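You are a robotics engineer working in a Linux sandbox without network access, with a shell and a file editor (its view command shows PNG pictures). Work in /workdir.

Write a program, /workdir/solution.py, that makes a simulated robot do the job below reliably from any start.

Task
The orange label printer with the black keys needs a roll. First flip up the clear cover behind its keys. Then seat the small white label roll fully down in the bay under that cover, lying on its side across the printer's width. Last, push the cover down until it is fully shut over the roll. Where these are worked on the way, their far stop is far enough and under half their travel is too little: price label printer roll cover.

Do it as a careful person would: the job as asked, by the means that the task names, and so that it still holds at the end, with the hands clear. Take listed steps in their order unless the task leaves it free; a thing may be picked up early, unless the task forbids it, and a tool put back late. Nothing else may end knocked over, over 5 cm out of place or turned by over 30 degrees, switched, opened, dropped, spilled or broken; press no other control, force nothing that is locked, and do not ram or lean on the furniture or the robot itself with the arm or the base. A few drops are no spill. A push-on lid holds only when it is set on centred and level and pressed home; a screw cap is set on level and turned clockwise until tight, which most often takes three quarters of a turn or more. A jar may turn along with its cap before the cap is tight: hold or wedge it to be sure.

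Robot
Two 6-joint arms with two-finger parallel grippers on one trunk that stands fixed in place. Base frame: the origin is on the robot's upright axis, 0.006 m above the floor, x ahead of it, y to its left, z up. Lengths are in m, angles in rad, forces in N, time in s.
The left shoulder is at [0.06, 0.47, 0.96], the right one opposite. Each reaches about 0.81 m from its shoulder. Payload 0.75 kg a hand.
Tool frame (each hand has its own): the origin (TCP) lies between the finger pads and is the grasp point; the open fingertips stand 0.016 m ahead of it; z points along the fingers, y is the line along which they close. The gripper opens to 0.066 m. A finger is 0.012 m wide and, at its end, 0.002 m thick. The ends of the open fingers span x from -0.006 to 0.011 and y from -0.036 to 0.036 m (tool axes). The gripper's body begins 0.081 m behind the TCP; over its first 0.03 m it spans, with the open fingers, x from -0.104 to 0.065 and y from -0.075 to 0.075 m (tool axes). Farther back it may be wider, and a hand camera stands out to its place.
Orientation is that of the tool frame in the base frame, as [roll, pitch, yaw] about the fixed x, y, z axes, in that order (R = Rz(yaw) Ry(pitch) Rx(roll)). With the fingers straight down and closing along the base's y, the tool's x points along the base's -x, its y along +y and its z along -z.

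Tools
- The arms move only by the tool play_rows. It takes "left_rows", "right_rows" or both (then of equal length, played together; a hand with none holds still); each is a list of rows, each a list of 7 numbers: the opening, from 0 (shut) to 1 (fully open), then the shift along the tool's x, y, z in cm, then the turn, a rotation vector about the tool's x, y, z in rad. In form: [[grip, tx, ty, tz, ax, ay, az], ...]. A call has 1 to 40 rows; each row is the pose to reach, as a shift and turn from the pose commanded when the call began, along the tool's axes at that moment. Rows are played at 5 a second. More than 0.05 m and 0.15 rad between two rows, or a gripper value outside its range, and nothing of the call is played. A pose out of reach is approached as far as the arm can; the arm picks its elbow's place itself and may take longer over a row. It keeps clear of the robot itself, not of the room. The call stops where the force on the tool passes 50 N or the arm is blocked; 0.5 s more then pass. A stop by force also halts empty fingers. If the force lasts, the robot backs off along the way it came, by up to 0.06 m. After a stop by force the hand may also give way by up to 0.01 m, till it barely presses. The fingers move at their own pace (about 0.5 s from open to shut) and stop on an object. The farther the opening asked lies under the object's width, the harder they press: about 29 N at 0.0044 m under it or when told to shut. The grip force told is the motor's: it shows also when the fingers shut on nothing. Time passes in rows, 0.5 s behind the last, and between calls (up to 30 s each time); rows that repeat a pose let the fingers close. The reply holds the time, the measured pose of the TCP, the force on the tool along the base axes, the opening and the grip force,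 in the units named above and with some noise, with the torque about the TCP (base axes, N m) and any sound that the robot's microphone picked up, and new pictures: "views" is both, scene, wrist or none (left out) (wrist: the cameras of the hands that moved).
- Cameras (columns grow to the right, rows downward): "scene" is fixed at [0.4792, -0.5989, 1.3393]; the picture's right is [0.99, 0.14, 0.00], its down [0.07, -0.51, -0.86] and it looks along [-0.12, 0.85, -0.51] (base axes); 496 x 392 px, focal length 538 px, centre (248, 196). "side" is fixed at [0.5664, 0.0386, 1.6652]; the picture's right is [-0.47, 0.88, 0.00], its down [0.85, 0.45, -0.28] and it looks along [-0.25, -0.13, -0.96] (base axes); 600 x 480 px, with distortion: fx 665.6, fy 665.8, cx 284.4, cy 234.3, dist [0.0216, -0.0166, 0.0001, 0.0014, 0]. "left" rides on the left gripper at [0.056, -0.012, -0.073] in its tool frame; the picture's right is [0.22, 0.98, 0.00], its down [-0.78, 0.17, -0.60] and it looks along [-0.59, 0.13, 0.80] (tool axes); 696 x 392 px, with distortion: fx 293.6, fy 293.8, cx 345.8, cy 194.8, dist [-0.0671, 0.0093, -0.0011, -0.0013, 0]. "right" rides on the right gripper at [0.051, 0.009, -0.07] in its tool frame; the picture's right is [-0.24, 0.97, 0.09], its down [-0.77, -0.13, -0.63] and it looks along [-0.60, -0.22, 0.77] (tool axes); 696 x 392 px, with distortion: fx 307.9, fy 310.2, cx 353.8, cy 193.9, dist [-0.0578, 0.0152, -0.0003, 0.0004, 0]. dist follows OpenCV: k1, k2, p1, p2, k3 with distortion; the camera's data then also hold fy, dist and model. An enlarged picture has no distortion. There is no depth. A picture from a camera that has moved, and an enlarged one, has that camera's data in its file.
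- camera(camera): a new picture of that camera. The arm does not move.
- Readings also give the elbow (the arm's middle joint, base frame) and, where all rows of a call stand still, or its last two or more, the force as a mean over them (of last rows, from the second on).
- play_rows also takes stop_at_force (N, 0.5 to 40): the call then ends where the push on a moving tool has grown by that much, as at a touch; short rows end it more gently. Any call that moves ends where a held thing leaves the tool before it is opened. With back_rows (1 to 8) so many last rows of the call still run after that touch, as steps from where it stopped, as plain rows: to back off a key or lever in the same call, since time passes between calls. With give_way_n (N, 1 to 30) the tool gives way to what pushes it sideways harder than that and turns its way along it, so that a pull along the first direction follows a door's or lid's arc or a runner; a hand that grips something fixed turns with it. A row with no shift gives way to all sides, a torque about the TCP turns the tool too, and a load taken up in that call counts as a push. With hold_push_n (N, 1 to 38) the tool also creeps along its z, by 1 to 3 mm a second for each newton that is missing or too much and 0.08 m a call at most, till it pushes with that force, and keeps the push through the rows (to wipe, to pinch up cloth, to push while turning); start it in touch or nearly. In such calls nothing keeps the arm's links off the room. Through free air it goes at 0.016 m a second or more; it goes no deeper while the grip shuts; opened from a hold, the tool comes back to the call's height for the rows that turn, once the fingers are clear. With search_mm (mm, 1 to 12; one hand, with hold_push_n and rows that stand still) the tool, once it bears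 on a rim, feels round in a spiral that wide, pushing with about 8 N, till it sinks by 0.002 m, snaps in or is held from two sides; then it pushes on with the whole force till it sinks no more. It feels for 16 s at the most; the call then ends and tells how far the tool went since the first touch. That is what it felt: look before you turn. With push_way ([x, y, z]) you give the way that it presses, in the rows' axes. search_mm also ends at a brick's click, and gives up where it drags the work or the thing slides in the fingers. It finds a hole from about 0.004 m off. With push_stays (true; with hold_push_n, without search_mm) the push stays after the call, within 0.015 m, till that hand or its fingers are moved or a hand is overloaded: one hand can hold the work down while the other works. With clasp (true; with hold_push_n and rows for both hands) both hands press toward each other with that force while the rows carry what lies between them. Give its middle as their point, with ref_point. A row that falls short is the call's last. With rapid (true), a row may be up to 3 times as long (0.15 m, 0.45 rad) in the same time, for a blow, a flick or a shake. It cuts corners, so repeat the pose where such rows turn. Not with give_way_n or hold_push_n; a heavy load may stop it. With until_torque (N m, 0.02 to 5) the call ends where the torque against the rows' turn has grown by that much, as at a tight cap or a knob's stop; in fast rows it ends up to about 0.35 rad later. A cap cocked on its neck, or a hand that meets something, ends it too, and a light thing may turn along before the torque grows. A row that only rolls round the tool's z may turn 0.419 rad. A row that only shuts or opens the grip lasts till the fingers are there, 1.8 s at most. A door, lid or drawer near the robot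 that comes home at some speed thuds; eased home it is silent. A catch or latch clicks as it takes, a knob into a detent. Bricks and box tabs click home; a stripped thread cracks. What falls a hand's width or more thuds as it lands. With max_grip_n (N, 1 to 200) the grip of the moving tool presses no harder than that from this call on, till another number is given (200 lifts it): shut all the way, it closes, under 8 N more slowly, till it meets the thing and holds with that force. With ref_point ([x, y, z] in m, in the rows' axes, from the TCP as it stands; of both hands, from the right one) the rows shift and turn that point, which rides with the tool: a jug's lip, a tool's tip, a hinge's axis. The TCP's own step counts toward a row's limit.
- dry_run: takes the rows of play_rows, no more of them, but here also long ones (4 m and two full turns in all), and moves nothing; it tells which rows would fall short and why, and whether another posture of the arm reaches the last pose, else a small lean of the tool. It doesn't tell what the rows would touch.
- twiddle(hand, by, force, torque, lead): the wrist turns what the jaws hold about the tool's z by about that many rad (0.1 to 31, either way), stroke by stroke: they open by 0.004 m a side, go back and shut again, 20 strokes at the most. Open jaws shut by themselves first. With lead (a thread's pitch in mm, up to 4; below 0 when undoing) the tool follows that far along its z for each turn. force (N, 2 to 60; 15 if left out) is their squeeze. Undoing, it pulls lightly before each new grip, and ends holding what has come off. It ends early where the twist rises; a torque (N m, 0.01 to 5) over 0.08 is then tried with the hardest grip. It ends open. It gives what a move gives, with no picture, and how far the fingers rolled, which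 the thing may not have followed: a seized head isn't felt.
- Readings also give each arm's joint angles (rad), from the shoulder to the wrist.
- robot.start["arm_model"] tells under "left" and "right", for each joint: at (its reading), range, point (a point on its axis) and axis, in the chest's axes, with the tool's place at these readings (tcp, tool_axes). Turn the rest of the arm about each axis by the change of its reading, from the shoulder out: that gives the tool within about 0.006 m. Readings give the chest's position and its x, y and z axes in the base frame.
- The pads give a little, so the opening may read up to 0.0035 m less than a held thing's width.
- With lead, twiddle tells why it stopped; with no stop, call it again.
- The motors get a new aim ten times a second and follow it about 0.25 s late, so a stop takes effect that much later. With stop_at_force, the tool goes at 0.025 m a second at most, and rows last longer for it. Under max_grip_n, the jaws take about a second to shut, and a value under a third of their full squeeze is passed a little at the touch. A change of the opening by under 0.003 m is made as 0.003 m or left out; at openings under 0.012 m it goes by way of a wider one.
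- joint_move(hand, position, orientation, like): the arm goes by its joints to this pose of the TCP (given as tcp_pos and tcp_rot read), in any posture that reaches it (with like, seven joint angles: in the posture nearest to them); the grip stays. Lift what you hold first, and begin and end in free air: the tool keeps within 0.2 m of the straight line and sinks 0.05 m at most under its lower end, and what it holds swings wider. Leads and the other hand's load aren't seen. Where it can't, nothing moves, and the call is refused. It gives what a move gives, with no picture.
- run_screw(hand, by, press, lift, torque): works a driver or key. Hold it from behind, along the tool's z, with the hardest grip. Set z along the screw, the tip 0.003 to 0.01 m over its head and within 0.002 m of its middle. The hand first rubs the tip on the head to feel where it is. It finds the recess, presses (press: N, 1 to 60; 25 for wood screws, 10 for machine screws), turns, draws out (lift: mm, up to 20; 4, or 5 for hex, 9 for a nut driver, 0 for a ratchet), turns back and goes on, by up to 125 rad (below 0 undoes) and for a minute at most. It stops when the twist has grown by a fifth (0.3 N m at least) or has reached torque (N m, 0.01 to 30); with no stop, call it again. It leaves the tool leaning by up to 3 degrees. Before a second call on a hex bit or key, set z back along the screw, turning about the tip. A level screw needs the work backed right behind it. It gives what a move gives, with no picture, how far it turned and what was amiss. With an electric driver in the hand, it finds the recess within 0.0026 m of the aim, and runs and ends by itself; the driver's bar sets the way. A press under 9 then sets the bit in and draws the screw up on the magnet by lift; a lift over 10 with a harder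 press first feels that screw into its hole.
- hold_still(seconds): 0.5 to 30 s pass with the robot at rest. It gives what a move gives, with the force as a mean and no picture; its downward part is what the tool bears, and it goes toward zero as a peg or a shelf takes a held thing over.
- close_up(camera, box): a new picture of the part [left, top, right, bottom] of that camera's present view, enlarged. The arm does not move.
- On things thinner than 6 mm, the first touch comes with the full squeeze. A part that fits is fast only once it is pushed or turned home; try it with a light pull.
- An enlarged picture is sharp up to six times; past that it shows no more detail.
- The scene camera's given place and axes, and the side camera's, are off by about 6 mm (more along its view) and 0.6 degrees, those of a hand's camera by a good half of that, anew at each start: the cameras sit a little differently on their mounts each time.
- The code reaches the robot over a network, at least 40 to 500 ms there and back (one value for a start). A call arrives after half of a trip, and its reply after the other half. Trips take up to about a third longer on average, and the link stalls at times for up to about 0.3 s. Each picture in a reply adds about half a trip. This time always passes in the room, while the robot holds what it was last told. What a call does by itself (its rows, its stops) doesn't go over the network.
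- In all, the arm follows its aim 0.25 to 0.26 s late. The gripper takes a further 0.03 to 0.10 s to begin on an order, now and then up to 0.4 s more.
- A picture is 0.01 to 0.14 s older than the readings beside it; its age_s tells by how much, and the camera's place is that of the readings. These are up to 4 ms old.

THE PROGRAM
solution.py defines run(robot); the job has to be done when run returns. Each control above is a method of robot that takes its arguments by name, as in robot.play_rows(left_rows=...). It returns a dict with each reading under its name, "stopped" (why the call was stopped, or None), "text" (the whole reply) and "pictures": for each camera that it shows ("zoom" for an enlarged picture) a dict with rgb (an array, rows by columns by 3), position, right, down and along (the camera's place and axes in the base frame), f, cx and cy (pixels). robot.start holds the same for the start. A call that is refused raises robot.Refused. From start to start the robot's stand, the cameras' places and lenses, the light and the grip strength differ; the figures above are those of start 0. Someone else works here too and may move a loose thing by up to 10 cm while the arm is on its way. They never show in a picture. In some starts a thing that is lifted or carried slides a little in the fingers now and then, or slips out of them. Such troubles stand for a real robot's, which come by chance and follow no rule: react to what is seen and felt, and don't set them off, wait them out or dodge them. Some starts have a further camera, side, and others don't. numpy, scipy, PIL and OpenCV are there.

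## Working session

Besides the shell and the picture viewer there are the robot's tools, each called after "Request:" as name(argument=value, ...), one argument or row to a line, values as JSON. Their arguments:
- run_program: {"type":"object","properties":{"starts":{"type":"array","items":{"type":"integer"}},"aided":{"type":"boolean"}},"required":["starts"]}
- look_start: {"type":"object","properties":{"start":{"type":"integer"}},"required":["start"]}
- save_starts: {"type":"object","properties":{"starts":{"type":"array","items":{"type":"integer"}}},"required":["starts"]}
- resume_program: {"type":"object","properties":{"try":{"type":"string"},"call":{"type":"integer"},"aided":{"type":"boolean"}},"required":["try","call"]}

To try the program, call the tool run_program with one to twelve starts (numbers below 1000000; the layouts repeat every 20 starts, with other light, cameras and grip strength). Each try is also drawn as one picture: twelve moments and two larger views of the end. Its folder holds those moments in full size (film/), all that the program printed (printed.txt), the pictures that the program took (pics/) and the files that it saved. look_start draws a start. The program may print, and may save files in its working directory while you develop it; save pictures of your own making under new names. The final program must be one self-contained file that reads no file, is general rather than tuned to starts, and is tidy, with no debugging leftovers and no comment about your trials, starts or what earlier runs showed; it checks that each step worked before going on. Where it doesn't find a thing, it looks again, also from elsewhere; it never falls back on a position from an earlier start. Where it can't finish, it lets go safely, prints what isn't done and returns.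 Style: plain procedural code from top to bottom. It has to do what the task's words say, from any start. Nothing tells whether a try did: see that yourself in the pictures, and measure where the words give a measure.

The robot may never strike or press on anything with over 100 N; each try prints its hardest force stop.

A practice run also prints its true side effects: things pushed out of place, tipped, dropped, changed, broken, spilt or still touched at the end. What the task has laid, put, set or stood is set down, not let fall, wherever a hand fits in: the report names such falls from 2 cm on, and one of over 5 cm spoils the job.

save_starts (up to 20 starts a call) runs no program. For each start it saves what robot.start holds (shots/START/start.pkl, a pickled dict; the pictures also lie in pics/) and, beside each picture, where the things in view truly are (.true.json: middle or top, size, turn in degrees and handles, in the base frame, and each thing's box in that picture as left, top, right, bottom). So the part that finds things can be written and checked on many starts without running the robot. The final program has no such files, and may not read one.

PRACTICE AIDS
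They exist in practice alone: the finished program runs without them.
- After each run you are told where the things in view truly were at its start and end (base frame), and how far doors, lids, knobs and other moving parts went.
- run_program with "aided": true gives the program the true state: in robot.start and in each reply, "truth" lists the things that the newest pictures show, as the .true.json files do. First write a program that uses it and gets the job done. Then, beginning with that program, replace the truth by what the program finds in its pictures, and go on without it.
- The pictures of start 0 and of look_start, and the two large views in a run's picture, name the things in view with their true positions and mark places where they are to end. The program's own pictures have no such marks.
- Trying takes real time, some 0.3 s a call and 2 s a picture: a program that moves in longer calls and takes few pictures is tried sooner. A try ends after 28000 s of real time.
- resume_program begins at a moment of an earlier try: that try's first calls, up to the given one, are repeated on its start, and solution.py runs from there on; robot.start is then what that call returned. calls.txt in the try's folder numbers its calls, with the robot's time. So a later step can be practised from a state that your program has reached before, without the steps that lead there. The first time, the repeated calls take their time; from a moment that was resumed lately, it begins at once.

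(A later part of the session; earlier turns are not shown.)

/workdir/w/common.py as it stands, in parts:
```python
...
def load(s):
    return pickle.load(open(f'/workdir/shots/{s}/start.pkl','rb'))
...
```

View /workdir/runs/016_start600/film.png

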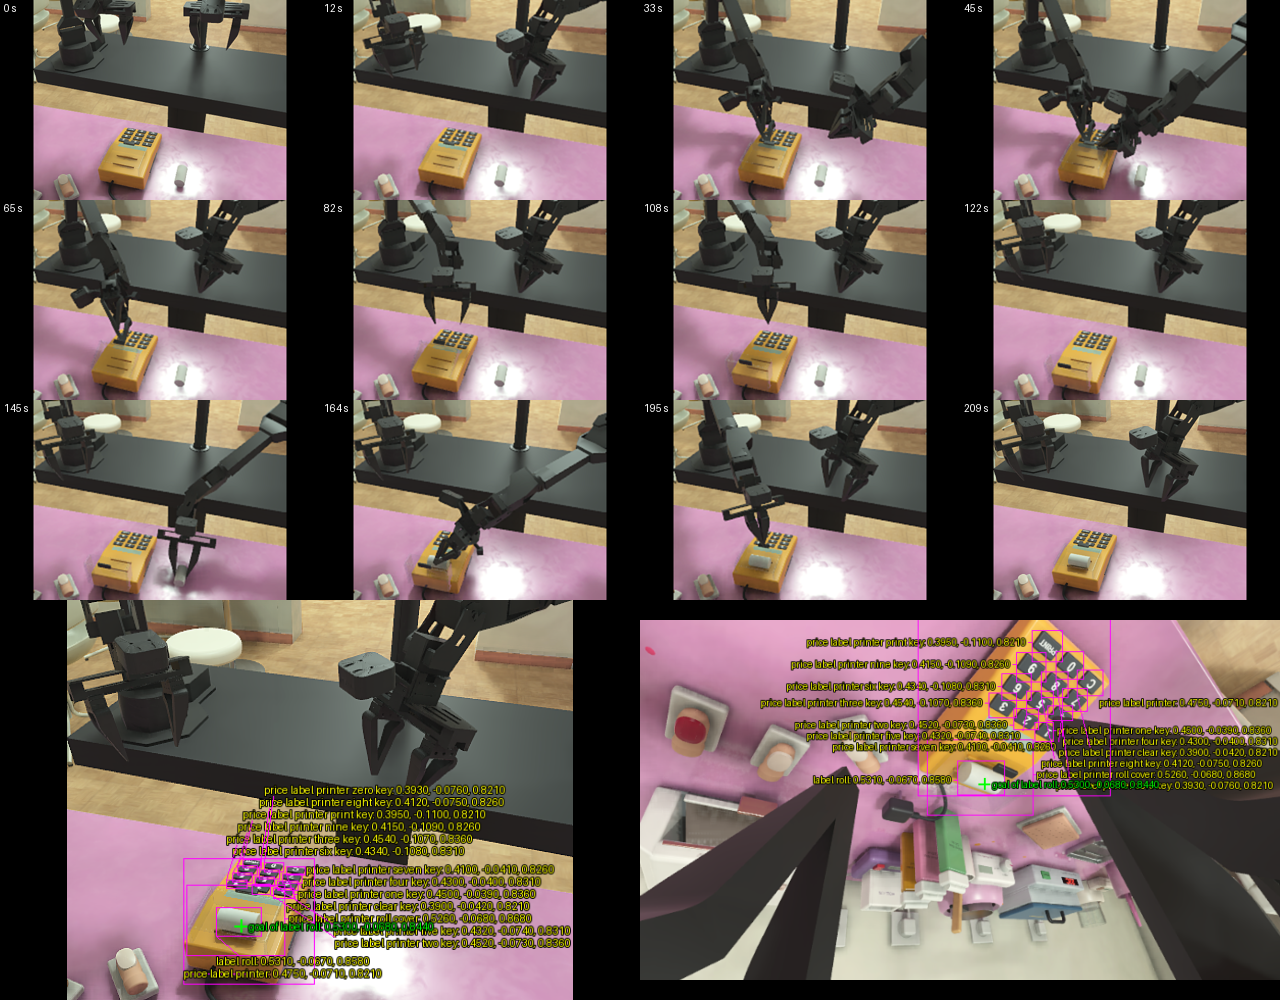

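Request:
run_program(
  starts=[732,753,775,796,817,838,859],
)

```text
start 732: the program ran to its end; ended at 147 s after 83 calls; force stops 0; side effects: none; picture: runs/017_start732/film.png
truly, at the start (base frame, m): price label printer roll cover middle [0.48, -0.079, 0.879], turned to -0.0 degrees (shut 0.0, open 90.0); label roll middle [0.479, 0.063, 0.818], turned -96.0 degrees; label printer's roll bay top [0.484, -0.08, 0.855], turned -96.0 degrees; price label printer six key middle [0.383, -0.103, 0.842], slid to -0.0 (shut 0.0, open 0.002); price label printer nine key middle [0.363, -0.101, 0.837], slid to -0.0 (shut 0.0, open 0.002); price label printer three key middle [0.403, -0.105, 0.847], slid to -0.0 (shut 0.0, open 0.002); price label printer print key middle [0.343, -0.099, 0.832], slid to -0.0 (shut 0.0, open 0.002); price label printer five key middle [0.387, -0.069, 0.842], slid to -0.0 (shut 0.0, open 0.002); price label printer eight key middle [0.367, -0.067, 0.837], slid to -0.0 (shut 0.0, open 0.002); price label printer two key middle [0.407, -0.071, 0.847], slid to -0.0 (shut 0.0, open 0.002); price label printer zero key middle [0.347, -0.065, 0.832], slid to -0.0 (shut 0.0, open 0.002); price label printer four key middle [0.39, -0.036, 0.842], slid to -0.0 (shut 0.0, open 0.002); price label printer seven key middle [0.371, -0.033, 0.837], slid to -0.0 (shut 0.0, open 0.002); price label printer one key middle [0.41, -0.038, 0.847], slid to -0.0 (shut 0.0, open 0.002); price label printer clear key middle [0.351, -0.031, 0.832], slid to -0.0 (shut 0.0, open 0.002); price label printer middle [0.43, -0.074, 0.833], turned -96.0 degrees
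truly, at the end (base frame, m): price label printer roll cover middle [0.48, -0.081, 0.879], turned to -0.0 degrees (shut 0.0, open 90.0); label roll middle [0.484, -0.078, 0.869], turned -5.0 degrees; label printer's roll bay top [0.484, -0.081, 0.855], turned -96.0 degrees; price label printer six key middle [0.383, -0.106, 0.842], slid to -0.0 (shut 0.0, open 0.002); price label printer three key middle [0.403, -0.108, 0.847], slid to -0.0 (shut 0.0, open 0.002); price label printer nine key middle [0.363, -0.104, 0.837], slid to -0.0 (shut 0.0, open 0.002); price label printer four key middle [0.39, -0.038, 0.842], slid to -0.0 (shut 0.0, open 0.002); price label printer one key middle [0.409, -0.04, 0.847], slid to -0.0 (shut 0.0, open 0.002); price label printer seven key middle [0.37, -0.036, 0.837], slid to -0.0 (shut 0.0, open 0.002); price label printer print key middle [0.343, -0.102, 0.832], slid to -0.0 (shut 0.0, open 0.002); price label printer clear key middle [0.35, -0.034, 0.832], slid to -0.0 (shut 0.0, open 0.002); price label printer five key middle [0.386, -0.072, 0.842], slid to -0.0 (shut 0.0, open 0.002); price label printer two key middle [0.406, -0.074, 0.847], slid to -0.0 (shut 0.0, open 0.002); price label printer eight key middle [0.366, -0.07, 0.837], slid to -0.0 (shut 0.0, open 0.002); price label printer zero key middle [0.346, -0.068, 0.832], slid to -0.0 (shut 0.0, open 0.002); price label printer middle [0.429, -0.076, 0.833], turned -96.0 degrees
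truly, parts that move: price label printer roll cover turns from 0 (shut) to 90 (open) degrees: -0 at the start, -0 to 88.6 on the way, -0 at the end; price label printer six key slides from 0 (shut) to 2 (open) mm: -0 at the start, -0 to -0 on the way, -0 at the end; price label printer nine key slides from 0 (shut) to 2 (open) mm: -0 at the start, -0 to -0 on the way, -0 at the end; price label printer three key slides from 0 (shut) to 2 (open) mm: -0 at the start, -0 to -0 on the way, -0 at the end; price label printer print key slides from 0 (shut) to 2 (open) mm: -0 at the start, -0 to -0 on the way, -0 at the end; price label printer five key slides from 0 (shut) to 2 (open) mm: -0 at the start, -0 to -0 on the way, -0 at the end; price label printer eight key slides from 0 (shut) to 2 (open) mm: -0 at the start, -0 to -0 on the way, -0 at the end; price label printer two key slides from 0 (shut) to 2 (open) mm: -0 at the start, -0 to -0 on the way, -0 at the end
Done: the roll lies in its bay and the cover is shut.

start 753: the program ran to its end; ended at 163 s after 84 calls; force stops 0; side effects: none; picture: runs/017_start753/film.png
truly, at the start (base frame, m): price label printer roll cover middle [0.431, -0.072, 0.87], turned to -0.0 degrees (shut 0.0, open 90.0); label roll middle [0.408, 0.068, 0.81], turned -87.0 degrees; label printer's roll bay top [0.436, -0.072, 0.846], turned -87.0 degrees; price label printer one key middle [0.356, -0.042, 0.838], slid to -0.0 (shut 0.0, open 0.002); price label printer four key middle [0.336, -0.043, 0.833], slid to -0.0 (shut 0.0, open 0.002); price label printer seven key middle [0.316, -0.044, 0.829], slid to -0.0 (shut 0.0, open 0.002); price label printer three key middle [0.359, -0.11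, 0.838], slid to -0.0 (shut 0.0, open 0.002); price label printer six key middle [0.339, -0.111, 0.833], slid to -0.0 (shut 0.0, open 0.002); price label printer nine key middle [0.32, -0.112, 0.829], slid to -0.0 (shut 0.0, open 0.002); price label printer clear key middle [0.296, -0.045, 0.824], slid to -0.0 (shut 0.0, open 0.002); price label printer print key middle [0.3, -0.113, 0.824], slid to -0.0 (shut 0.0, open 0.002); price label printer two key middle [0.358, -0.076, 0.838], slid to -0.0 (shut 0.0, open 0.002); price label printer five key middle [0.338, -0.077, 0.833], slid to -0.0 (shut 0.0, open 0.002); price label printer eight key middle [0.318, -0.078, 0.829], slid to -0.0 (shut 0.0, open 0.002); price label printer zero key middle [0.298, -0.079, 0.824], slid to -0.0 (shut 0.0, open 0.002); price label printer middle [0.381, -0.075, 0.824], turned -87.0 degrees
truly, at the end (base frame, m): price label printer roll cover middle [0.431, -0.074, 0.87], turned to -0.0 degrees (shut 0.0, open 90.0); label roll middle [0.436, -0.068, 0.86], turned -176.0 degrees; label printer's roll bay top [0.435, -0.074, 0.846], turned -86.0 degrees; price label printer one key middle [0.355, -0.045, 0.838], slid to -0.0 (shut 0.0, open 0.002); price label printer four key middle [0.335, -0.046, 0.833], slid to -0.0 (shut 0.0, open 0.002); price label printer six key middle [0.34, -0.114, 0.833], slid to -0.0 (shut 0.0, open 0.002); price label printer three key middle [0.36, -0.113, 0.838], slid to -0.0 (shut 0.0, open 0.002); price label printer nine key middle [0.32, -0.116, 0.829], slid to -0.0 (shut 0.0, open 0.002); price label printer seven key middle [0.315, -0.048, 0.829], slid to -0.0 (shut 0.0, open 0.002); price label printer print key middle [0.3, -0.117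, 0.824], slid to -0.0 (shut 0.0, open 0.002); price label printer clear key middle [0.295, -0.049, 0.824], slid to -0.0 (shut 0.0, open 0.002); price label printer five key middle [0.337, -0.08, 0.833], slid to -0.0 (shut 0.0, open 0.002); price label printer two key middle [0.357, -0.079, 0.838], slid to -0.0 (shut 0.0, open 0.002); price label printer eight key middle [0.317, -0.082, 0.829], slid to -0.0 (shut 0.0, open 0.002); price label printer zero key middle [0.297, -0.083, 0.824], slid to -0.0 (shut 0.0, open 0.002); price label printer middle [0.38, -0.078, 0.824], turned -86.0 degrees
truly, parts that move: price label printer roll cover turns from 0 (shut) to 90 (open) degrees: -0 at the start, -0 to 87.9 on the way, -0 at the end; price label printer one key slides from 0 (shut) to 2 (open) mm: -0 at the start, -0 to -0 on the way, -0 at the end; price label printer four key slides from 0 (shut) to 2 (open) mm: -0 at the start, -0 to -0 on the way, -0 at the end; price label printer seven key slides from 0 (shut) to 2 (open) mm: -0 at the start, -0 to -0 on the way, -0 at the end; price label printer three key slides from 0 (shut) to 2 (open) mm: -0 at the start, -0 to -0 on the way, -0 at the end; price label printer six key slides from 0 (shut) to 2 (open) mm: -0 at the start, -0 to -0 on the way, -0 at the end; price label printer nine key slides from 0 (shut) to 2 (open) mm: -0 at the start, -0 to -0 on the way, -0 at the end; price label printer clear key slides from 0 (shut) to 2 (open) mm: -0 at the start, -0 to -0 on the way, -0 at the end
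Done: the roll lies in its bay and the cover is shut.

start 775: the program ran to its end; ended at 168 s after 84 calls; force stops 0; side effects: none; picture: runs/017_start775/film.png
truly, at the start (base frame, m): price label printer roll cover middle [0.438, -0.051, 0.868], turned to -0.0 degrees (shut 0.0, open 90.0); label roll middle [0.428, 0.091, 0.807], turned -92.0 degrees; label printer's roll bay top [0.442, -0.051, 0.844], turned -92.0 degrees; price label printer three key middle [0.363, -0.082, 0.835], slid to -0.0 (shut 0.0, open 0.002); price label printer six key middle [0.343, -0.081, 0.831], slid to -0.0 (shut 0.0, open 0.002); price label printer nine key middle [0.323, -0.08, 0.826], slid to -0.0 (shut 0.0, open 0.002); price label printer print key middle [0.303, -0.079, 0.821], slid to -0.0 (shut 0.0, open 0.002); price label printer two key middle [0.364, -0.048, 0.835], slid to -0.0 (shut 0.0, open 0.002); price label printer five key middle [0.344, -0.047, 0.831], slid to -0.0 (shut 0.0, open 0.002); price label printer eight key middle [0.324, -0.046, 0.826], slid to -0.0 (shut 0.0, open 0.002); price label printer zero key middle [0.304, -0.045, 0.821], slid to -0.0 (shut 0.0, open 0.002); price label printer one key middle [0.366, -0.014, 0.835], slid to -0.0 (shut 0.0, open 0.002); price label printer four key middle [0.346, -0.013, 0.831], slid to -0.0 (shut 0.0, open 0.002); price label printer seven key middle [0.326, -0.012, 0.826], slid to -0.0 (shut 0.0, open 0.002); price label printer middle [0.387, -0.049, 0.821], turned -92.0 degrees; price label printer clear key middle [0.306, -0.012, 0.821], slid to -0.0 (shut 0.0, open 0.002)
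truly, at the end (base frame, m): price label printer roll cover middle [0.437, -0.05, 0.868], turned to -0.0 degrees (shut 0.0, open 90.0); label roll middle [0.441, -0.05, 0.857], turned -2.0 degrees; label printer's roll bay top [0.442, -0.05, 0.844], turned -92.0 degrees; price label printer four key middle [0.345, -0.013, 0.831], slid to -0.0 (shut 0.0, open 0.002); price label printer one key middle [0.365, -0.014, 0.835], slid to -0.0 (shut 0.0, open 0.002); price label printer six key middle [0.342, -0.081, 0.831], slid to -0.0 (shut 0.0, open 0.002); price label printer three key middle [0.362, -0.082, 0.835], slid to -0.0 (shut 0.0, open 0.002); price label printer seven key middle [0.325, -0.012, 0.826], slid to -0.0 (shut 0.0, open 0.002); price label printer nine key middle [0.322, -0.08, 0.826], slid to -0.0 (shut 0.0, open 0.002); price label printer clear key middle [0.305, -0.012, 0.821], slid to -0.0 (shut 0.0, open 0.002); price label printer print key middle [0.302, -0.079, 0.821], slid to -0.0 (shut 0.0, open 0.002); price label printer five key middle [0.343, -0.047, 0.831], slid to -0.0 (shut 0.0, open 0.002); price label printer two key middle [0.363, -0.048, 0.835], slid to -0.0 (shut 0.0, open 0.002); price label printer eight key middle [0.323, -0.046, 0.826], slid to -0.0 (shut 0.0, open 0.002); price label printer zero key middle [0.303, -0.045, 0.821], slid to -0.0 (shut 0.0, open 0.002); price label printer middle [0.387, -0.048, 0.821], turned -92.0 degrees
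truly, parts that move: price label printer roll cover turns from 0 (shut) to 90 (open) degrees: -0 at the start, -0 to 89 on the way, -0 at the end; price label printer three key slides from 0 (shut) to 2 (open) mm: -0 at the start, -0 to -0 on the way, -0 at the end; price label printer six key slides from 0 (shut) to 2 (open) mm: -0 at the start, -0 to -0 on the way, -0 at the end; price label printer nine key slides from 0 (shut) to 2 (open) mm: -0 at the start, -0 to -0 on the way, -0 at the end; price label printer print key slides from 0 (shut) to 2 (open) mm: -0 at the start, -0 to -0 on the way, -0 at the end; price label printer two key slides from 0 (shut) to 2 (open) mm: -0 at the start, -0 to -0 on the way, -0 at the end; price label printer five key slides from 0 (shut) to 2 (open) mm: -0 at the start, -0 to -0 on the way, -0 at the end; price label printer eight key slides from 0 (shut) to 2 (open) mm: -0 at the start, -0 to -0 on the way, -0 at the end
Done: the roll lies in its bay and the cover is shut.

start 796: the program ran to its end; ended at 143 s after 84 calls; force stops 0; side effects: none; picture: runs/017_start796/film.png
truly, at the start (base frame, m): price label printer roll cover middle [0.487, -0.016, 0.867], turned to -0.0 degrees (shut 0.0, open 90.0); label roll middle [0.468, 0.125, 0.807], turned -88.0 degrees; label printer's roll bay top [0.492, -0.016, 0.843], turned -88.0 degrees; price label printer nine key middle [0.375, -0.053, 0.826], slid to -0.0 (shut 0.0, open 0.002); price label printer print key middle [0.355, -0.053, 0.821], slid to -0.0 (shut 0.0, open 0.002); price label printer six key middle [0.395, -0.052, 0.83], slid to -0.0 (shut 0.0, open 0.002); price label printer three key middle [0.415, -0.052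, 0.835], slid to -0.0 (shut 0.0, open 0.002); price label printer eight key middle [0.374, -0.019, 0.826], slid to -0.0 (shut 0.0, open 0.002); price label printer zero key middle [0.354, -0.019, 0.821], slid to -0.0 (shut 0.0, open 0.002); price label printer five key middle [0.394, -0.018, 0.83], slid to -0.0 (shut 0.0, open 0.002); price label printer two key middle [0.414, -0.018, 0.835], slid to -0.0 (shut 0.0, open 0.002); price label printer seven key middle [0.373, 0.015, 0.826], slid to -0.0 (shut 0.0, open 0.002); price label printer clear key middle [0.353, 0.015, 0.821], slid to -0.0 (shut 0.0, open 0.002); price label printer four key middle [0.393, 0.016, 0.83], slid to -0.0 (shut 0.0, open 0.002); price label printer one key middle [0.413, 0.016, 0.835], slid to -0.0 (shut 0.0, open 0.002); price label printer middle [0.437, -0.017, 0.821], turned -88.0 degrees
truly, at the end (base frame, m): price label printer roll cover middle [0.481, -0.021, 0.867], turned to -0.0 degrees (shut 0.0, open 90.0); label roll middle [0.486, -0.017, 0.857], turned 3.0 degrees; label printer's roll bay top [0.485, -0.021, 0.843], turned -87.0 degrees; price label printer three key middle [0.409, -0.059, 0.835], slid to -0.0 (shut 0.0, open 0.002); price label printer six key middle [0.389, -0.06, 0.83], slid to -0.0 (shut 0.0, open 0.002); price label printer nine key middle [0.369, -0.061, 0.826], slid to -0.0 (shut 0.0, open 0.002); price label printer print key middle [0.349, -0.062, 0.821], slid to -0.0 (shut 0.0, open 0.002); price label printer one key middle [0.406, 0.009, 0.835], slid to -0.0 (shut 0.0, open 0.002); price label printer four key middle [0.386, 0.008, 0.83], slid to -0.0 (shut 0.0, open 0.002); price label printer seven key middle [0.366, 0.007, 0.826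], slid to -0.0 (shut 0.0, open 0.002); price label printer clear key middle [0.346, 0.006, 0.821], slid to -0.0 (shut 0.0, open 0.002); price label printer two key middle [0.407, -0.025, 0.835], slid to -0.0 (shut 0.0, open 0.002); price label printer five key middle [0.387, -0.026, 0.83], slid to -0.0 (shut 0.0, open 0.002); price label printer eight key middle [0.367, -0.027, 0.826], slid to -0.0 (shut 0.0, open 0.002); price label printer zero key middle [0.347, -0.028, 0.821], slid to -0.0 (shut 0.0, open 0.002); price label printer middle [0.43, -0.024, 0.821], turned -87.0 degrees
truly, parts that move: price label printer roll cover turns from 0 (shut) to 90 (open) degrees: -0 at the start, -0 to 87.6 on the way, -0 at the end; price label printer nine key slides from 0 (shut) to 2 (open) mm: -0 at the start, -0 to -0 on the way, -0 at the end; price label printer print key slides from 0 (shut) to 2 (open) mm: -0 at the start, -0 to -0 on the way, -0 at the end; price label printer six key slides from 0 (shut) to 2 (open) mm: -0 at the start, -0 to -0 on the way, -0 at the end; price label printer three key slides from 0 (shut) to 2 (open) mm: -0 at the start, -0 to -0 on the way, -0 at the end; price label printer eight key slides from 0 (shut) to 2 (open) mm: -0 at the start, -0 to -0 on the way, -0 at the end; price label printer zero key slides from 0 (shut) to 2 (open) mm: -0 at the start, -0 to -0 on the way, -0 at the end; price label printer five key slides from 0 (shut) to 2 (open) mm: -0 at the start, -0 to -0 on the way, -0 at the end
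Done: the roll lies in its bay and the cover is shut.

start 817: the program ran to its end; ended at 145 s after 86 calls; force stops 0; side effects: none; picture: runs/017_start817/film.png
truly, at the start (base frame, m): price label printer roll cover middle [0.428, -0.063, 0.878], turned to -0.0 degrees (shut 0.0, open 90.0); label roll middle [0.42, 0.079, 0.817], turned -93.0 degrees; label printer's roll bay top [0.433, -0.063, 0.854], turned -93.0 degrees; price label printer one key middle [0.357, -0.025, 0.845], slid to -0.0 (shut 0.0, open 0.002); price label printer four key middle [0.337, -0.024, 0.841], slid to -0.0 (shut 0.0, open 0.002); price label printer seven key middle [0.317, -0.023, 0.836], slid to -0.0 (shut 0.0, open 0.002); price label printer three key middle [0.353, -0.093, 0.845], slid to -0.0 (shut 0.0, open 0.002); price label printer clear key middle [0.297, -0.022, 0.831], slid to -0.0 (shut 0.0, open 0.002); price label printer six key middle [0.333, -0.092, 0.841], slid to -0.0 (shut 0.0, open 0.002); price label printer two key middle [0.355, -0.059, 0.845], slid to -0.0 (shut 0.0, open 0.002); price label printer nine key middle [0.313, -0.091, 0.836], slid to -0.0 (shut 0.0, open 0.002); price label printer five key middle [0.335, -0.058, 0.841], slid to -0.0 (shut 0.0, open 0.002); price label printer print key middle [0.293, -0.09, 0.831], slid to -0.0 (shut 0.0, open 0.002); price label printer eight key middle [0.315, -0.057, 0.836], slid to -0.0 (shut 0.0, open 0.002); price label printer zero key middle [0.295, -0.056, 0.831], slid to -0.0 (shut 0.0, open 0.002); price label printer middle [0.378, -0.06, 0.831], turned -93.0 degrees
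truly, at the end (base frame, m): price label printer roll cover middle [0.433, -0.065, 0.878], turned to -0.0 degrees (shut 0.0, open 90.0); label roll middle [0.438, -0.063, 0.867], turned -2.0 degrees; label printer's roll bay top [0.437, -0.065, 0.854], turned -93.0 degrees; price label printer six key middle [0.337, -0.094, 0.841], slid to -0.0 (shut 0.0, open 0.002); price label printer three key middle [0.357, -0.095, 0.845], slid to -0.0 (shut 0.0, open 0.002); price label printer nine key middle [0.317, -0.093, 0.836], slid to -0.0 (shut 0.0, open 0.002); price label printer four key middle [0.341, -0.026, 0.841], slid to -0.0 (shut 0.0, open 0.002); price label printer one key middle [0.361, -0.027, 0.845], slid to -0.0 (shut 0.0, open 0.002); price label printer seven key middle [0.321, -0.025, 0.836], slid to -0.0 (shut 0.0, open 0.002); price label printer print key middle [0.297, -0.092, 0.831], slid to -0.0 (shut 0.0, open 0.002); price label printer clear key middle [0.301, -0.025, 0.831], slid to -0.0 (shut 0.0, open 0.002); price label printer five key middle [0.339, -0.06, 0.841], slid to -0.0 (shut 0.0, open 0.002); price label printer two key middle [0.359, -0.061, 0.845], slid to -0.0 (shut 0.0, open 0.002); price label printer eight key middle [0.319, -0.059, 0.836], slid to -0.0 (shut 0.0, open 0.002); price label printer zero key middle [0.299, -0.059, 0.831], slid to -0.0 (shut 0.0, open 0.002); price label printer middle [0.382, -0.062, 0.831], turned -93.0 degrees
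truly, parts that move: price label printer roll cover turns from 0 (shut) to 90 (open) degrees: -0 at the start, -0 to 87.3 on the way, -0 at the end; price label printer one key slides from 0 (shut) to 2 (open) mm: -0 at the start, -0 to -0 on the way, -0 at the end; price label printer four key slides from 0 (shut) to 2 (open) mm: -0 at the start, -0 to -0 on the way, -0 at the end; price label printer seven key slides from 0 (shut) to 2 (open) mm: -0 at the start, -0 to -0 on the way, -0 at the end; price label printer three key slides from 0 (shut) to 2 (open) mm: -0 at the start, -0 to -0 on the way, -0 at the end; price label printer clear key slides from 0 (shut) to 2 (open) mm: -0 at the start, -0 to -0 on the way, -0 at the end; price label printer six key slides from 0 (shut) to 2 (open) mm: -0 at the start, -0 to -0 on the way, -0 at the end; price label printer two key slides from 0 (shut) to 2 (open) mm: -0 at the start, -0 to -0 on the way, -0 at the end
Done: the roll lies in its bay and the cover is shut.

start 838: the program ran to its end; ended at 152 s after 82 calls; force stops 0; side effects: none; picture: runs/017_start838/film.png
truly, at the start (base frame, m): price label printer roll cover middle [0.483, -0.034, 0.866], turned to -0.0 degrees (shut 0.0, open 90.0); label roll middle [0.466, 0.108, 0.806], turned -89.0 degrees; label printer's roll bay top [0.488, -0.033, 0.842], turned -89.0 degrees; price label printer nine key middle [0.37, -0.069, 0.824], slid to -0.0 (shut 0.0, open 0.002); price label printer six key middle [0.39, -0.069, 0.829], slid to -0.0 (shut 0.0, open 0.002); price label printer print key middle [0.35, -0.069, 0.82], slid to -0.0 (shut 0.0, open 0.002); price label printer three key middle [0.41, -0.068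, 0.834], slid to -0.0 (shut 0.0, open 0.002); price label printer eight key middle [0.37, -0.035, 0.824], slid to -0.0 (shut 0.0, open 0.002); price label printer five key middle [0.39, -0.035, 0.829], slid to -0.0 (shut 0.0, open 0.002); price label printer zero key middle [0.35, -0.035, 0.82], slid to -0.0 (shut 0.0, open 0.002); price label printer two key middle [0.41, -0.034, 0.834], slid to -0.0 (shut 0.0, open 0.002); price label printer seven key middle [0.369, -0.001, 0.824], slid to -0.0 (shut 0.0, open 0.002); price label printer four key middle [0.389, -0.001, 0.829], slid to -0.0 (shut 0.0, open 0.002); price label printer clear key middle [0.349, -0.001, 0.82], slid to -0.0 (shut 0.0, open 0.002); price label printer one key middle [0.409, 0.0, 0.834], slid to -0.0 (shut 0.0, open 0.002); price label printer middle [0.433, -0.034, 0.82], turned -89.0 degrees
truly, at the end (base frame, m): price label printer roll cover middle [0.483, -0.033, 0.866], turned to -0.0 degrees (shut 0.0, open 90.0); label roll middle [0.488, -0.03, 0.856], turned 2.0 degrees; label printer's roll bay top [0.487, -0.033, 0.842], turned -89.0 degrees; price label printer six key middle [0.39, -0.069, 0.829], slid to -0.0 (shut 0.0, open 0.002); price label printer three key middle [0.41, -0.068, 0.834], slid to -0.0 (shut 0.0, open 0.002); price label printer nine key middle [0.37, -0.069, 0.824], slid to -0.0 (shut 0.0, open 0.002); price label printer four key middle [0.388, -0.001, 0.829], slid to -0.0 (shut 0.0, open 0.002); price label printer one key middle [0.408, 0.0, 0.834], slid to -0.0 (shut 0.0, open 0.002); price label printer seven key middle [0.368, -0.001, 0.824], slid to -0.0 (shut 0.0, open 0.002); price label printer print key middle [0.35, -0.07, 0.82], slid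 to -0.0 (shut 0.0, open 0.002); price label printer clear key middle [0.348, -0.002, 0.82], slid to -0.0 (shut 0.0, open 0.002); price label printer five key middle [0.389, -0.035, 0.829], slid to -0.0 (shut 0.0, open 0.002); price label printer two key middle [0.409, -0.034, 0.834], slid to -0.0 (shut 0.0, open 0.002); price label printer eight key middle [0.369, -0.035, 0.824], slid to -0.0 (shut 0.0, open 0.002); price label printer zero key middle [0.349, -0.036, 0.82], slid to -0.0 (shut 0.0, open 0.002); price label printer middle [0.432, -0.034, 0.82], turned -89.0 degrees
truly, parts that move: price label printer roll cover turns from 0 (shut) to 90 (open) degrees: -0 at the start, -0 to 89.1 on the way, -0 at the end; price label printer nine key slides from 0 (shut) to 2 (open) mm: -0 at the start, -0 to -0 on the way, -0 at the end; price label printer six key slides from 0 (shut) to 2 (open) mm: -0 at the start, -0 to -0 on the way, -0 at the end; price label printer print key slides from 0 (shut) to 2 (open) mm: -0 at the start, -0 to -0 on the way, -0 at the end; price label printer three key slides from 0 (shut) to 2 (open) mm: -0 at the start, -0 to -0 on the way, -0 at the end; price label printer eight key slides from 0 (shut) to 2 (open) mm: -0 at the start, -0 to -0 on the way, -0 at the end; price label printer five key slides from 0 (shut) to 2 (open) mm: -0 at the start, -0 to -0 on the way, -0 at the end; price label printer zero key slides from 0 (shut) to 2 (open) mm: -0 at the start, -0 to -0 on the way, -0 at the end
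Done: the roll lies in its bay and the cover is shut.

start 859: the program ran to its end; ended at 176 s after 82 calls; force stops 0; side effects: none; picture: runs/017_start859/film.png
truly, at the start (base frame, m): price label printer roll cover middle [0.47, -0.019, 0.878], turned to -0.0 degrees (shut 0.0, open 90.0); label roll middle [0.451, 0.122, 0.818], turned -88.0 degrees; label printer's roll bay top [0.474, -0.019, 0.854], turned -89.0 degrees; price label printer six key middle [0.377, -0.055, 0.841], slid to -0.0 (shut 0.0, open 0.002); price label printer three key middle [0.397, -0.055, 0.846], slid to -0.0 (shut 0.0, open 0.002); price label printer nine key middle [0.357, -0.056, 0.836], slid to -0.0 (shut 0.0, open 0.002); price label printer print key middle [0.337, -0.056, 0.832], slid to -0.0 (shut 0.0, open 0.002); price label printer five key middle [0.376, -0.021, 0.841], slid to -0.0 (shut 0.0, open 0.002); price label printer two key middle [0.396, -0.021, 0.846], slid to -0.0 (shut 0.0, open 0.002); price label printer eight key middle [0.356, -0.022, 0.836], slid to -0.0 (shut 0.0, open 0.002); price label printer zero key middle [0.336, -0.022, 0.832], slid to -0.0 (shut 0.0, open 0.002); price label printer four key middle [0.375, 0.013, 0.841], slid to -0.0 (shut 0.0, open 0.002); price label printer one key middle [0.395, 0.013, 0.846], slid to -0.0 (shut 0.0, open 0.002); price label printer seven key middle [0.355, 0.012, 0.836], slid to -0.0 (shut 0.0, open 0.002); price label printer clear key middle [0.335, 0.012, 0.832], slid to -0.0 (shut 0.0, open 0.002); price label printer middle [0.419, -0.02, 0.832], turned -89.0 degrees
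truly, at the end (base frame, m): price label printer roll cover middle [0.469, -0.02, 0.878], turned to -0.0 degrees (shut 0.0, open 90.0); label roll middle [0.475, -0.017, 0.868], turned 2.0 degrees; label printer's roll bay top [0.474, -0.02, 0.854], turned -88.0 degrees; price label printer six key middle [0.377, -0.057, 0.841], slid to -0.0 (shut 0.0, open 0.002); price label printer three key middle [0.397, -0.056, 0.846], slid to -0.0 (shut 0.0, open 0.002); price label printer four key middle [0.375, 0.011, 0.841], slid to -0.0 (shut 0.0, open 0.002); price label printer one key middle [0.395, 0.012, 0.846], slid to -0.0 (shut 0.0, open 0.002); price label printer nine key middle [0.357, -0.057, 0.836], slid to -0.0 (shut 0.0, open 0.002); price label printer seven key middle [0.355, 0.011, 0.836], slid to -0.0 (shut 0.0, open 0.002); price label printer print key middle [0.337, -0.058, 0.832], slid to -0.0 (shut 0.0, open 0.002); price label printer clear key middle [0.335, 0.01, 0.832], slid to -0.0 (shut 0.0, open 0.002); price label printer five key middle [0.376, -0.023, 0.841], slid to -0.0 (shut 0.0, open 0.002); price label printer two key middle [0.396, -0.022, 0.846], slid to -0.0 (shut 0.0, open 0.002); price label printer eight key middle [0.356, -0.023, 0.836], slid to -0.0 (shut 0.0, open 0.002); price label printer zero key middle [0.336, -0.024, 0.832], slid to -0.0 (shut 0.0, open 0.002); price label printer middle [0.419, -0.021, 0.832], turned -88.0 degrees
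truly, parts that move: price label printer roll cover turns from 0 (shut) to 90 (open) degrees: -0 at the start, -0 to 87.3 on the way, -0 at the end; price label printer six key slides from 0 (shut) to 2 (open) mm: -0 at the start, -0 to -0 on the way, -0 at the end; price label printer three key slides from 0 (shut) to 2 (open) mm: -0 at the start, -0 to -0 on the way, -0 at the end; price label printer nine key slides from 0 (shut) to 2 (open) mm: -0 at the start, -0 to -0 on the way, -0 at the end; price label printer print key slides from 0 (shut) to 2 (open) mm: -0 at the start, -0 to -0 on the way, -0 at the end; price label printer five key slides from 0 (shut) to 2 (open) mm: -0 at the start, -0 to -0 on the way, -0 at the end; price label printer two key slides from 0 (shut) to 2 (open) mm: -0 at the start, -0 to -0 on the way, -0 at the end; price label printer eight key slides from 0 (shut) to 2 (open) mm: -0 at the start, -0 to -0 on the way, -0 at the end
Done: the roll lies in its bay and the cover is shut.
```

```bash
cd /workdir; python - <<'E'
import json,glob
f=sorted(glob.glob('shots/0/pics/*side*.true.json')+glob.glob('shots/0/pics/*scene*.true.json'))[0]
t=json.load(open(f))
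for x in (t['things'] if isinstance(t,dict) else t):
    if 'bay' in x['name'] or x['name']=='label roll' or 'cover' in x['name']: print(x)
E
for d in runs/017_start* runs/015_start*; do echo $d; grep -E "SETBACK|MOVED|held|rolls|  roll | tab " $d/out.txt | cut -c1-75 | awk '/rolls/{print substr($0,1,36); next} {print}' | tr '\n' ';' | sed 's/  */ /g'; echo; done
```

```text
{'name': 'price label printer roll cover', 'centre': [0.515, -0.057, 0.868], 'handles': [[0.481, -0.059, 0.874]], 'moves': 'turns', 'axis': [-0.05, 1.0, 0.0], 'pivot': [0.559, -0.055, 0.846], 'now': -0.0, 'shut_open': [0.0, 90.0], 'box': [306, 260, 374, 332]}
{'name': 'label roll', 'centre': [0.492, 0.083, 0.807], 'size': [0.027, 0.027, 0.05], 'yaw': -87.0, 'tilt': 90, 'foot_top_z': [0.792, 0.823], 'box': [301, 250, 334, 269]}
{'name': "label printer's roll bay", 'top': [0.519, -0.057, 0.844], 'size': [0.06, 0.032], 'yaw': -87.0}
runs/017_start732
 8 tab -0.1 0.96 1; 34 tab 35.9 0.91 1; 43 tab 89.5 0.94 1; 45 rolls ((1 (33 141 14) 1) (1 (33 ; 48 roll 1 (-1.9 -0.2 1.1) (30.8 141.1 14.7) (0 2.7 0.6); 50 roll 1 (0.3 0 -1) (31.1 141.1 13.7) (0 2.4 0.7); 54 roll 0.77 (1.6 0.2 -1.1) (32.7 141.3 12.6) (0 1.1 0.6); 57 roll 0.81 (2.2 0.1 -1) (32 141.7 41.4) (-0.1 1.7 1); 57 held (1.2 0 11.1) (-0.727 -0.002 0.687) 0.0255; 62 roll 1 (0.1 -0.4 -0.2) (49.7 15.4 86.3) (23.5 -23.6 -88.2); 62 held (1 0 11.5) (-0.735 -0.002 0.678) 0.0255; 69 rolls ((1 (55 4 64) -90) (1 (55 ; 71 tab 89.2 0.94 1; 83 tab 0 0.97 1;
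runs/017_start753
 7 tab 0 0.97 1; 35 tab 33 0.92 1; 44 tab 86.8 0.91 0.9; 46 rolls ((1 (28 144 14) 1) (1 (28 ; 49 roll 1 (0.7 1.1 1.9) (29.1 144.6 15.6) (0 2.8 0.7); 51 roll 1 (0.9 0.2 -0.8) (30 144.8 14.7) (0 2.6 0.7); 55 roll 0.85 (1.3 -0.3 -0.6) (31.3 144.5 14.1) (0 1.3 0.7); 58 roll 0.91 (2.3 0 -0.9) (31.5 144.5 45.3) (0.3 2.1 0.7); 58 held (0.2 0 10.4) (-0.835 0 0.55) 0.0254; 60 sight l 97 0.85 e (-2.6 -0.1 0.3) (-1.2 -0.1 -0.2) MOVED 13 (-24 1 -3; 63 roll 0.93 (0 0.1 0) (47.6 16.1 82.2) (15.7 -15.1 -89.1); 63 held (0.2 0 10.3) (-0.838 0.001 0.545) 0.0254; 70 sight l 347 0.96 e (6.5 -2.1 0.7) (0 -0.1 -0.7) MOVED 0 (-24 2 -3 44 ; 70 rolls ((1 (55 6 63) -90) (0.93 (; 72 tab 88.7 0.9 0.95; 84 tab 0 0.97 1;
runs/017_start775
 9 tab 0 0.93 1; 35 tab 34.7 0.86 1; 44 tab 89.7 0.79 0.85; 46 rolls ((1 (34 141 14) 1) (1 (34 ; 49 roll 1 (-0.5 0.3 2.3) (33.7 141.3 16) (0 2.1 0.6); 51 roll 1 (0.2 -0.1 -0.9) (33.9 141.3 15.1) (-0.1 2.1 0.7); 55 roll 0.8 (0.8 0.4 -1.3) (34.6 141.6 13.8) (0 1.2 0.7); 58 roll 0.91 (1.5 0 -0.8) (34.2 141.6 42.1) (0.3 1.3 0.6); 58 held (2.7 0 11.6) (-0.84 0 0.542) 0.0255; 63 roll 0.89 (0.1 -0.2 -0.2) (47.9 15.4 82.7) (15.9 -15.2 -89.4); 63 held (2.7 0 11.8) (-0.842 0 0.54) 0.0255; 70 rolls ((1 (54 1 63) -91) (0.55 (; 72 tab 89.4 0.84 0.88; 84 tab 0 0.95 1;
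runs/017_start796
 7 tab 0 0.93 1; 33 tab 30.8 0.88 1; 42 tab 88.5 0.76 0.8; 44 rolls ((1 (32 141 14) 0) (1 (32 ; 47 roll 1 (0.5 1.6 1.6) (32.1 142.1 15.3) (0 2 0.5); 49 roll 1 (0.6 0.4 -0.3) (32.6 142.5 15) (0 1.7 0.6); 53 roll 0.84 (1.5 0.5 -1) (34.2 143 14) (0 0.9 0.6); 56 roll 0.81 (2.5 0.1 -0.9) (34.7 143.7 43.2) (0.3 1.3 1.3); 56 held (0.8 0 12.2) (-0.837 -0.001 0.547) 0.0256; 61 roll 0.93 (0 -0.2 0) (47.6 16 84) (15.3 -16 -89.4); 61 held (0.6 0.1 12.3) (-0.843 -0.001 0.538) 0.0256; 68 rolls ((0.97 (55 3 64) -91) (0.4; 70 tab 88.2 0.78 0.85; 84 sight r 326 0.99 e (7.9 7.6 0.8) (0.1 0.2 -0.2) MOVED 1 (-29 -13 10 7; 84 tab 0 0.94 0.98;
runs/017_start817
 7 tab 0 0.94 1; 33 tab 30.2 0.91 1; 42 tab 88.3 0.88 0.93; 44 rolls ((1 (28 143 14) 0) (1 (28 ; 47 roll 1 (0.8 0.8 0.8) (28.9 144.1 14.4) (0 2.4 0.5); 49 roll 1 (0.4 0.3 -0.4) (29.3 144.4 14) (0 2.4 0.7); 53 roll 0.8 (1.1 0 -1) (30.4 144.4 13.1) (0 1.6 0.7); 56 roll 0.86 (2 0.1 -1.2) (32.3 143.8 43.7) (0.1 1.1 0.9); 56 held (1.9 0 11.6) (-0.839 0.001 0.545) 0.0254; 61 roll 0.91 (0.4 0.1 -1.3) (47.1 16.2 80.6) (15.4 -15.4 -88.9); 61 held (2.7 0 12.6) (-0.843 0.001 0.538) 0.0254; 70 rolls ((1 (55 2 64) -90) (1 (55 ; 72 tab 88 0.88 0.97; 86 tab 0 0.94 1;
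runs/017_start838
 7 tab 0 0.95 1; 33 tab 37.6 0.85 1; 42 tab 90.2 0.9 1; 44 rolls ((1 (34 141 14) 1) (1 (34 ; 47 roll 1 (0.3 1.4 0.7) (34.2 142.7 14.3) (0 1.6 0.7); 49 roll 1 (0.5 0.2 -0.4) (34.7 142.9 13.9) (0 1.4 0.8); 53 roll 0.76 (0.6 -0.2 -0.4) (35.3 142.7 13.5) (0 1.1 0.8); 56 roll 0.88 (1.7 -0.1 -0.6) (36.5 143.6 42.6) (0.7 1 0.6); 56 held (0.6 -0.1 10.7) (-0.841 0 0.542) 0.0254; 61 roll 0.98 (0.1 -0.1 0.1) (47.6 14.4 85.5) (15.2 -15.8 -89); 61 held (0.5 0 10.7) (-0.844 0.001 0.536) 0.0254; 68 rolls ((0.98 (55 3 63) -90) (0.9; 70 tab 89.7 0.93 0.97; 82 tab 0 0.94 1;
runs/017_start859
 7 tab 0 0.97 1; 33 tab 36 0.91 1; 42 tab 88.1 0.89 0.95; 44 rolls ((1 (33 142 14) 1) (1 (33 ; 47 roll 1 (-0.2 1.8 1.9) (32.9 144.1 15.6) (0 2.1 0.9); 49 roll 1 (0.8 0.1 0.1) (33.7 144.2 15.7) (0 2 1); 53 roll 0.88 (0.6 0.2 -0.7) (34.3 144.4 15) (0 1.4 1.1); 56 roll 0.95 (2.4 0 -1.4) (36.4 142.3 44.2) (-0.4 0.9 1.1); 56 held (2 -0.1 11.6) (-0.841 0.001 0.541) 0.0254; 61 roll 0.86 (0.1 -0.1 0) (48.1 15.5 84.1) (15.8 -15.2 -89.3); 61 held (1.9 0 11.6) (-0.843 0.002 0.538) 0.0254; 68 rolls ((1 (55 3 64) -90) (1 (55 ; 70 tab 87.5 0.89 0.98; 82 tab 0 0.96 0.98;
runs/015_start102
 7 tab 0 0.98 1; 33 tab 33 0.96 1; 42 tab 90.3 0.94 0.98; 44 rolls ((1 (34 141 14) 1) (1 (34 ; 47 roll 1 (0.4 0.9 1.9) (34.3 142 15.5) (0 1.7 1.3); 49 roll 1 (0.7 0 -0.4) (35 142 15.1) (0 1.6 1.3); 53 roll 0.87 (0.8 0.4 -0.1) (35.8 142.4 15) (0 1.4 1.3); 56 roll 1 (2 -0.1 -0.3) (37.5 141 47.1) (-0.1 0.8 1.7); 56 held (1.3 -0.1 12) (-0.84 0 0.543) 0.0255; 61 roll 0.92 (-0.1 0.2 0.1) (47.5 16.2 81.9) (15.9 -15.5 -89.3); 61 held (1.4 -0.1 11.8) (-0.838 0 0.545) 0.0255; 68 rolls ((0.98 (56 3 64) -91) (0.9; 70 tab 90.1 0.95 1; 82 tab 0 0.98 0.98;
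runs/015_start14
 7 tab 0 0.85 1; 34 tab 34.6 0.81 1; 43 tab 90.7 0.83 0.98; 45 rolls ((1 (34 141 14) 1) (1 (34 ; 48 roll 1 (-0.6 3.3 2.9) (33.5 144.2 16.5) (0 2.2 1); 50 roll 0.98 (1.4 0.6 -1.2) (34.9 144.9 15.3) (0 1.4 1.3); 56 roll 0.91 (2 -0.3 -0.6) (37 144.6 14.7) (0 0.5 1.2); 59 roll 0.85 (3.6 0.2 1.9) (39.3 146.4 50.5) (0.2 0.3 1.7); 59 held (-1.8 0.1 10.7) (-0.741 0 0.672) 0.0255; 64 roll 0.5 (-0.8 5.3 1) (45.4 21.9 89.5) (24.7 -22.1 -87.6); 64 held (-1.8 0.1 10.7) (-0.741 0 0.672) 0.0255; 71 rolls ((0.92 (56 5 64) -90) (0.5; 73 tab 90.5 0.84 1; 85 tab 0.1 0.89 0.98;
runs/015_start204
 7 tab -0.1 0.98 1; 33 tab 32.1 0.96 1; 42 tab 88.8 0.88 0.9; 44 rolls ((1 (29 141 14) 1) (1 (29 ; 47 roll 1 (0.3 2.1 0) (29.6 143 13.6) (0 2.2 0.7); 49 roll 1 (0.7 0.1 -1) (30.3 143.1 12.6) (0 2 0.7); 55 roll 0.77 (0.9 0.6 -1.4) (31.2 143.7 11.2) (0 1.4 0.7); 58 roll 0.87 (1.3 0.1 -1.7) (31.3 143.5 42.5) (0 0.8 0.7); 58 held (-1.2 0 10.4) (-0.843 0 0.539) 0.0254; 63 roll 0.9 (0 -0.2 -0.1) (48.9 16.4 87.7) (15.6 -15.5 -89.2); 63 held (-1.3 0 10.6) (-0.848 -0.001 0.53) 0.0254; 70 sight l 331 0.96 e (5.6 -1.1 -1.8) (0 0.2 -0.9) MOVED 1 (29 12 -9 -81; 70 rolls ((1 (53 7 64) -92) (1 (53 ; 72 tab 89.2 0.87 0.95; 83 tab 0 0.98 1;
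runs/015_start305
 7 tab -0.1 0.97 1; 33 tab 34 0.93 1; 42 tab 89.1 0.95 1; 44 rolls ((1 (33 141 14) 1) (1 (33 ; 47 roll 1 (0.7 0.9 1.9) (33.7 142.1 15.5) (0 2 0.9); 49 roll 1 (0.7 0 -0.8) (34.4 142.1 14.8) (0 1.5 1); 53 roll 0.79 (0.7 0.3 0) (35.2 142.4 14.8) (0 1 0.9); 56 roll 0.95 (2.3 0.1 0.3) (35.3 141.2 45.3) (-0.1 0.7 0.8); 56 held (2 0 10.5) (-0.842 0 0.539) 0.0257; 61 roll 0.9 (0 0.2 0.1) (48.7 17.4 83.3) (20 -19 -88.4); 61 held (2.1 0 10.4) (-0.845 0 0.535) 0.0257; 68 rolls ((1 (53 1 64) -90) (0.53 (; 70 tab 88.4 0.95 1; 82 tab -0.1 0.98 1;
runs/015_start406
 7 sight l 342 0.96 e (-8.6 -7.5 5.2) (0.7 -6.2 -0.7) MOVED 5 (3 2 0 -88; 13 tab 0 0.93 1; 39 tab 37.9 0.87 1; 48 tab 90.7 0.85 0.87; 50 rolls ((1 (34 141 14) 1) (1 (34 ; 53 roll 1 (-0.5 1.1 3.3) (33.7 142.2 16.9) (0 2.1 0.9); 55 roll 1 (1.4 1.3 -3.3) (35.1 143.5 13.6) (0 1.1 1); 59 roll 0.83 (1 0.2 -0.7) (36.1 143.7 12.9) (0 0.4 1); 62 roll 0.88 (1.8 0.1 0) (37 142.6 43.3) (0.1 0.5 1); 62 held (0.8 0.1 10.6) (-0.74 0.001 0.673) 0.0256; 67 roll 0.9 (-0.2 0.6 0.1) (47.5 16.5 87.8) (23.6 -23.1 -88.1); 67 held (1.2 0 10) (-0.738 0.001 0.674) 0.0256; 74 rolls ((0.98 (55 0 64) -91) (0.9; 76 tab 90.6 0.89 0.88; 87 tab 0 0.94 1;
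runs/015_start508
 7 tab 0 0.99 1; 33 tab 35 0.9 1; 42 tab 89.2 0.92 1; 44 rolls ((1 (33 141 14) 0) (1 (33 ; 47 roll 1 (0.1 2 1.8) (32.7 143.2 15.4) (0 2.3 1); 49 roll 1 (1.4 -0.1 -0.8) (34.1 143.1 14.6) (0 1.8 1.1); 54 roll 0.83 (1.1 0.2 0.3) (35.2 143.3 14.9) (0 1.2 1.1); 57 roll 0.9 (0.9 -0.1 -0.1) (34.5 139.7 43.9) (0.2 1.5 0.5); 57 held (0.2 -0.1 11) (-0.733 0 0.68) 0.0254; 62 roll 0.73 (0.1 -0.3 -0.2) (45.6 16.4 85.6) (23.4 -23.1 -87.9); 62 held (0.1 -0.1 11.3) (-0.736 0.001 0.677) 0.0254; 70 rolls ((1 (54 0 63) -90) (0.67 (; 72 tab 88.9 0.93 1; 83 tab 0 0.98 1;
```

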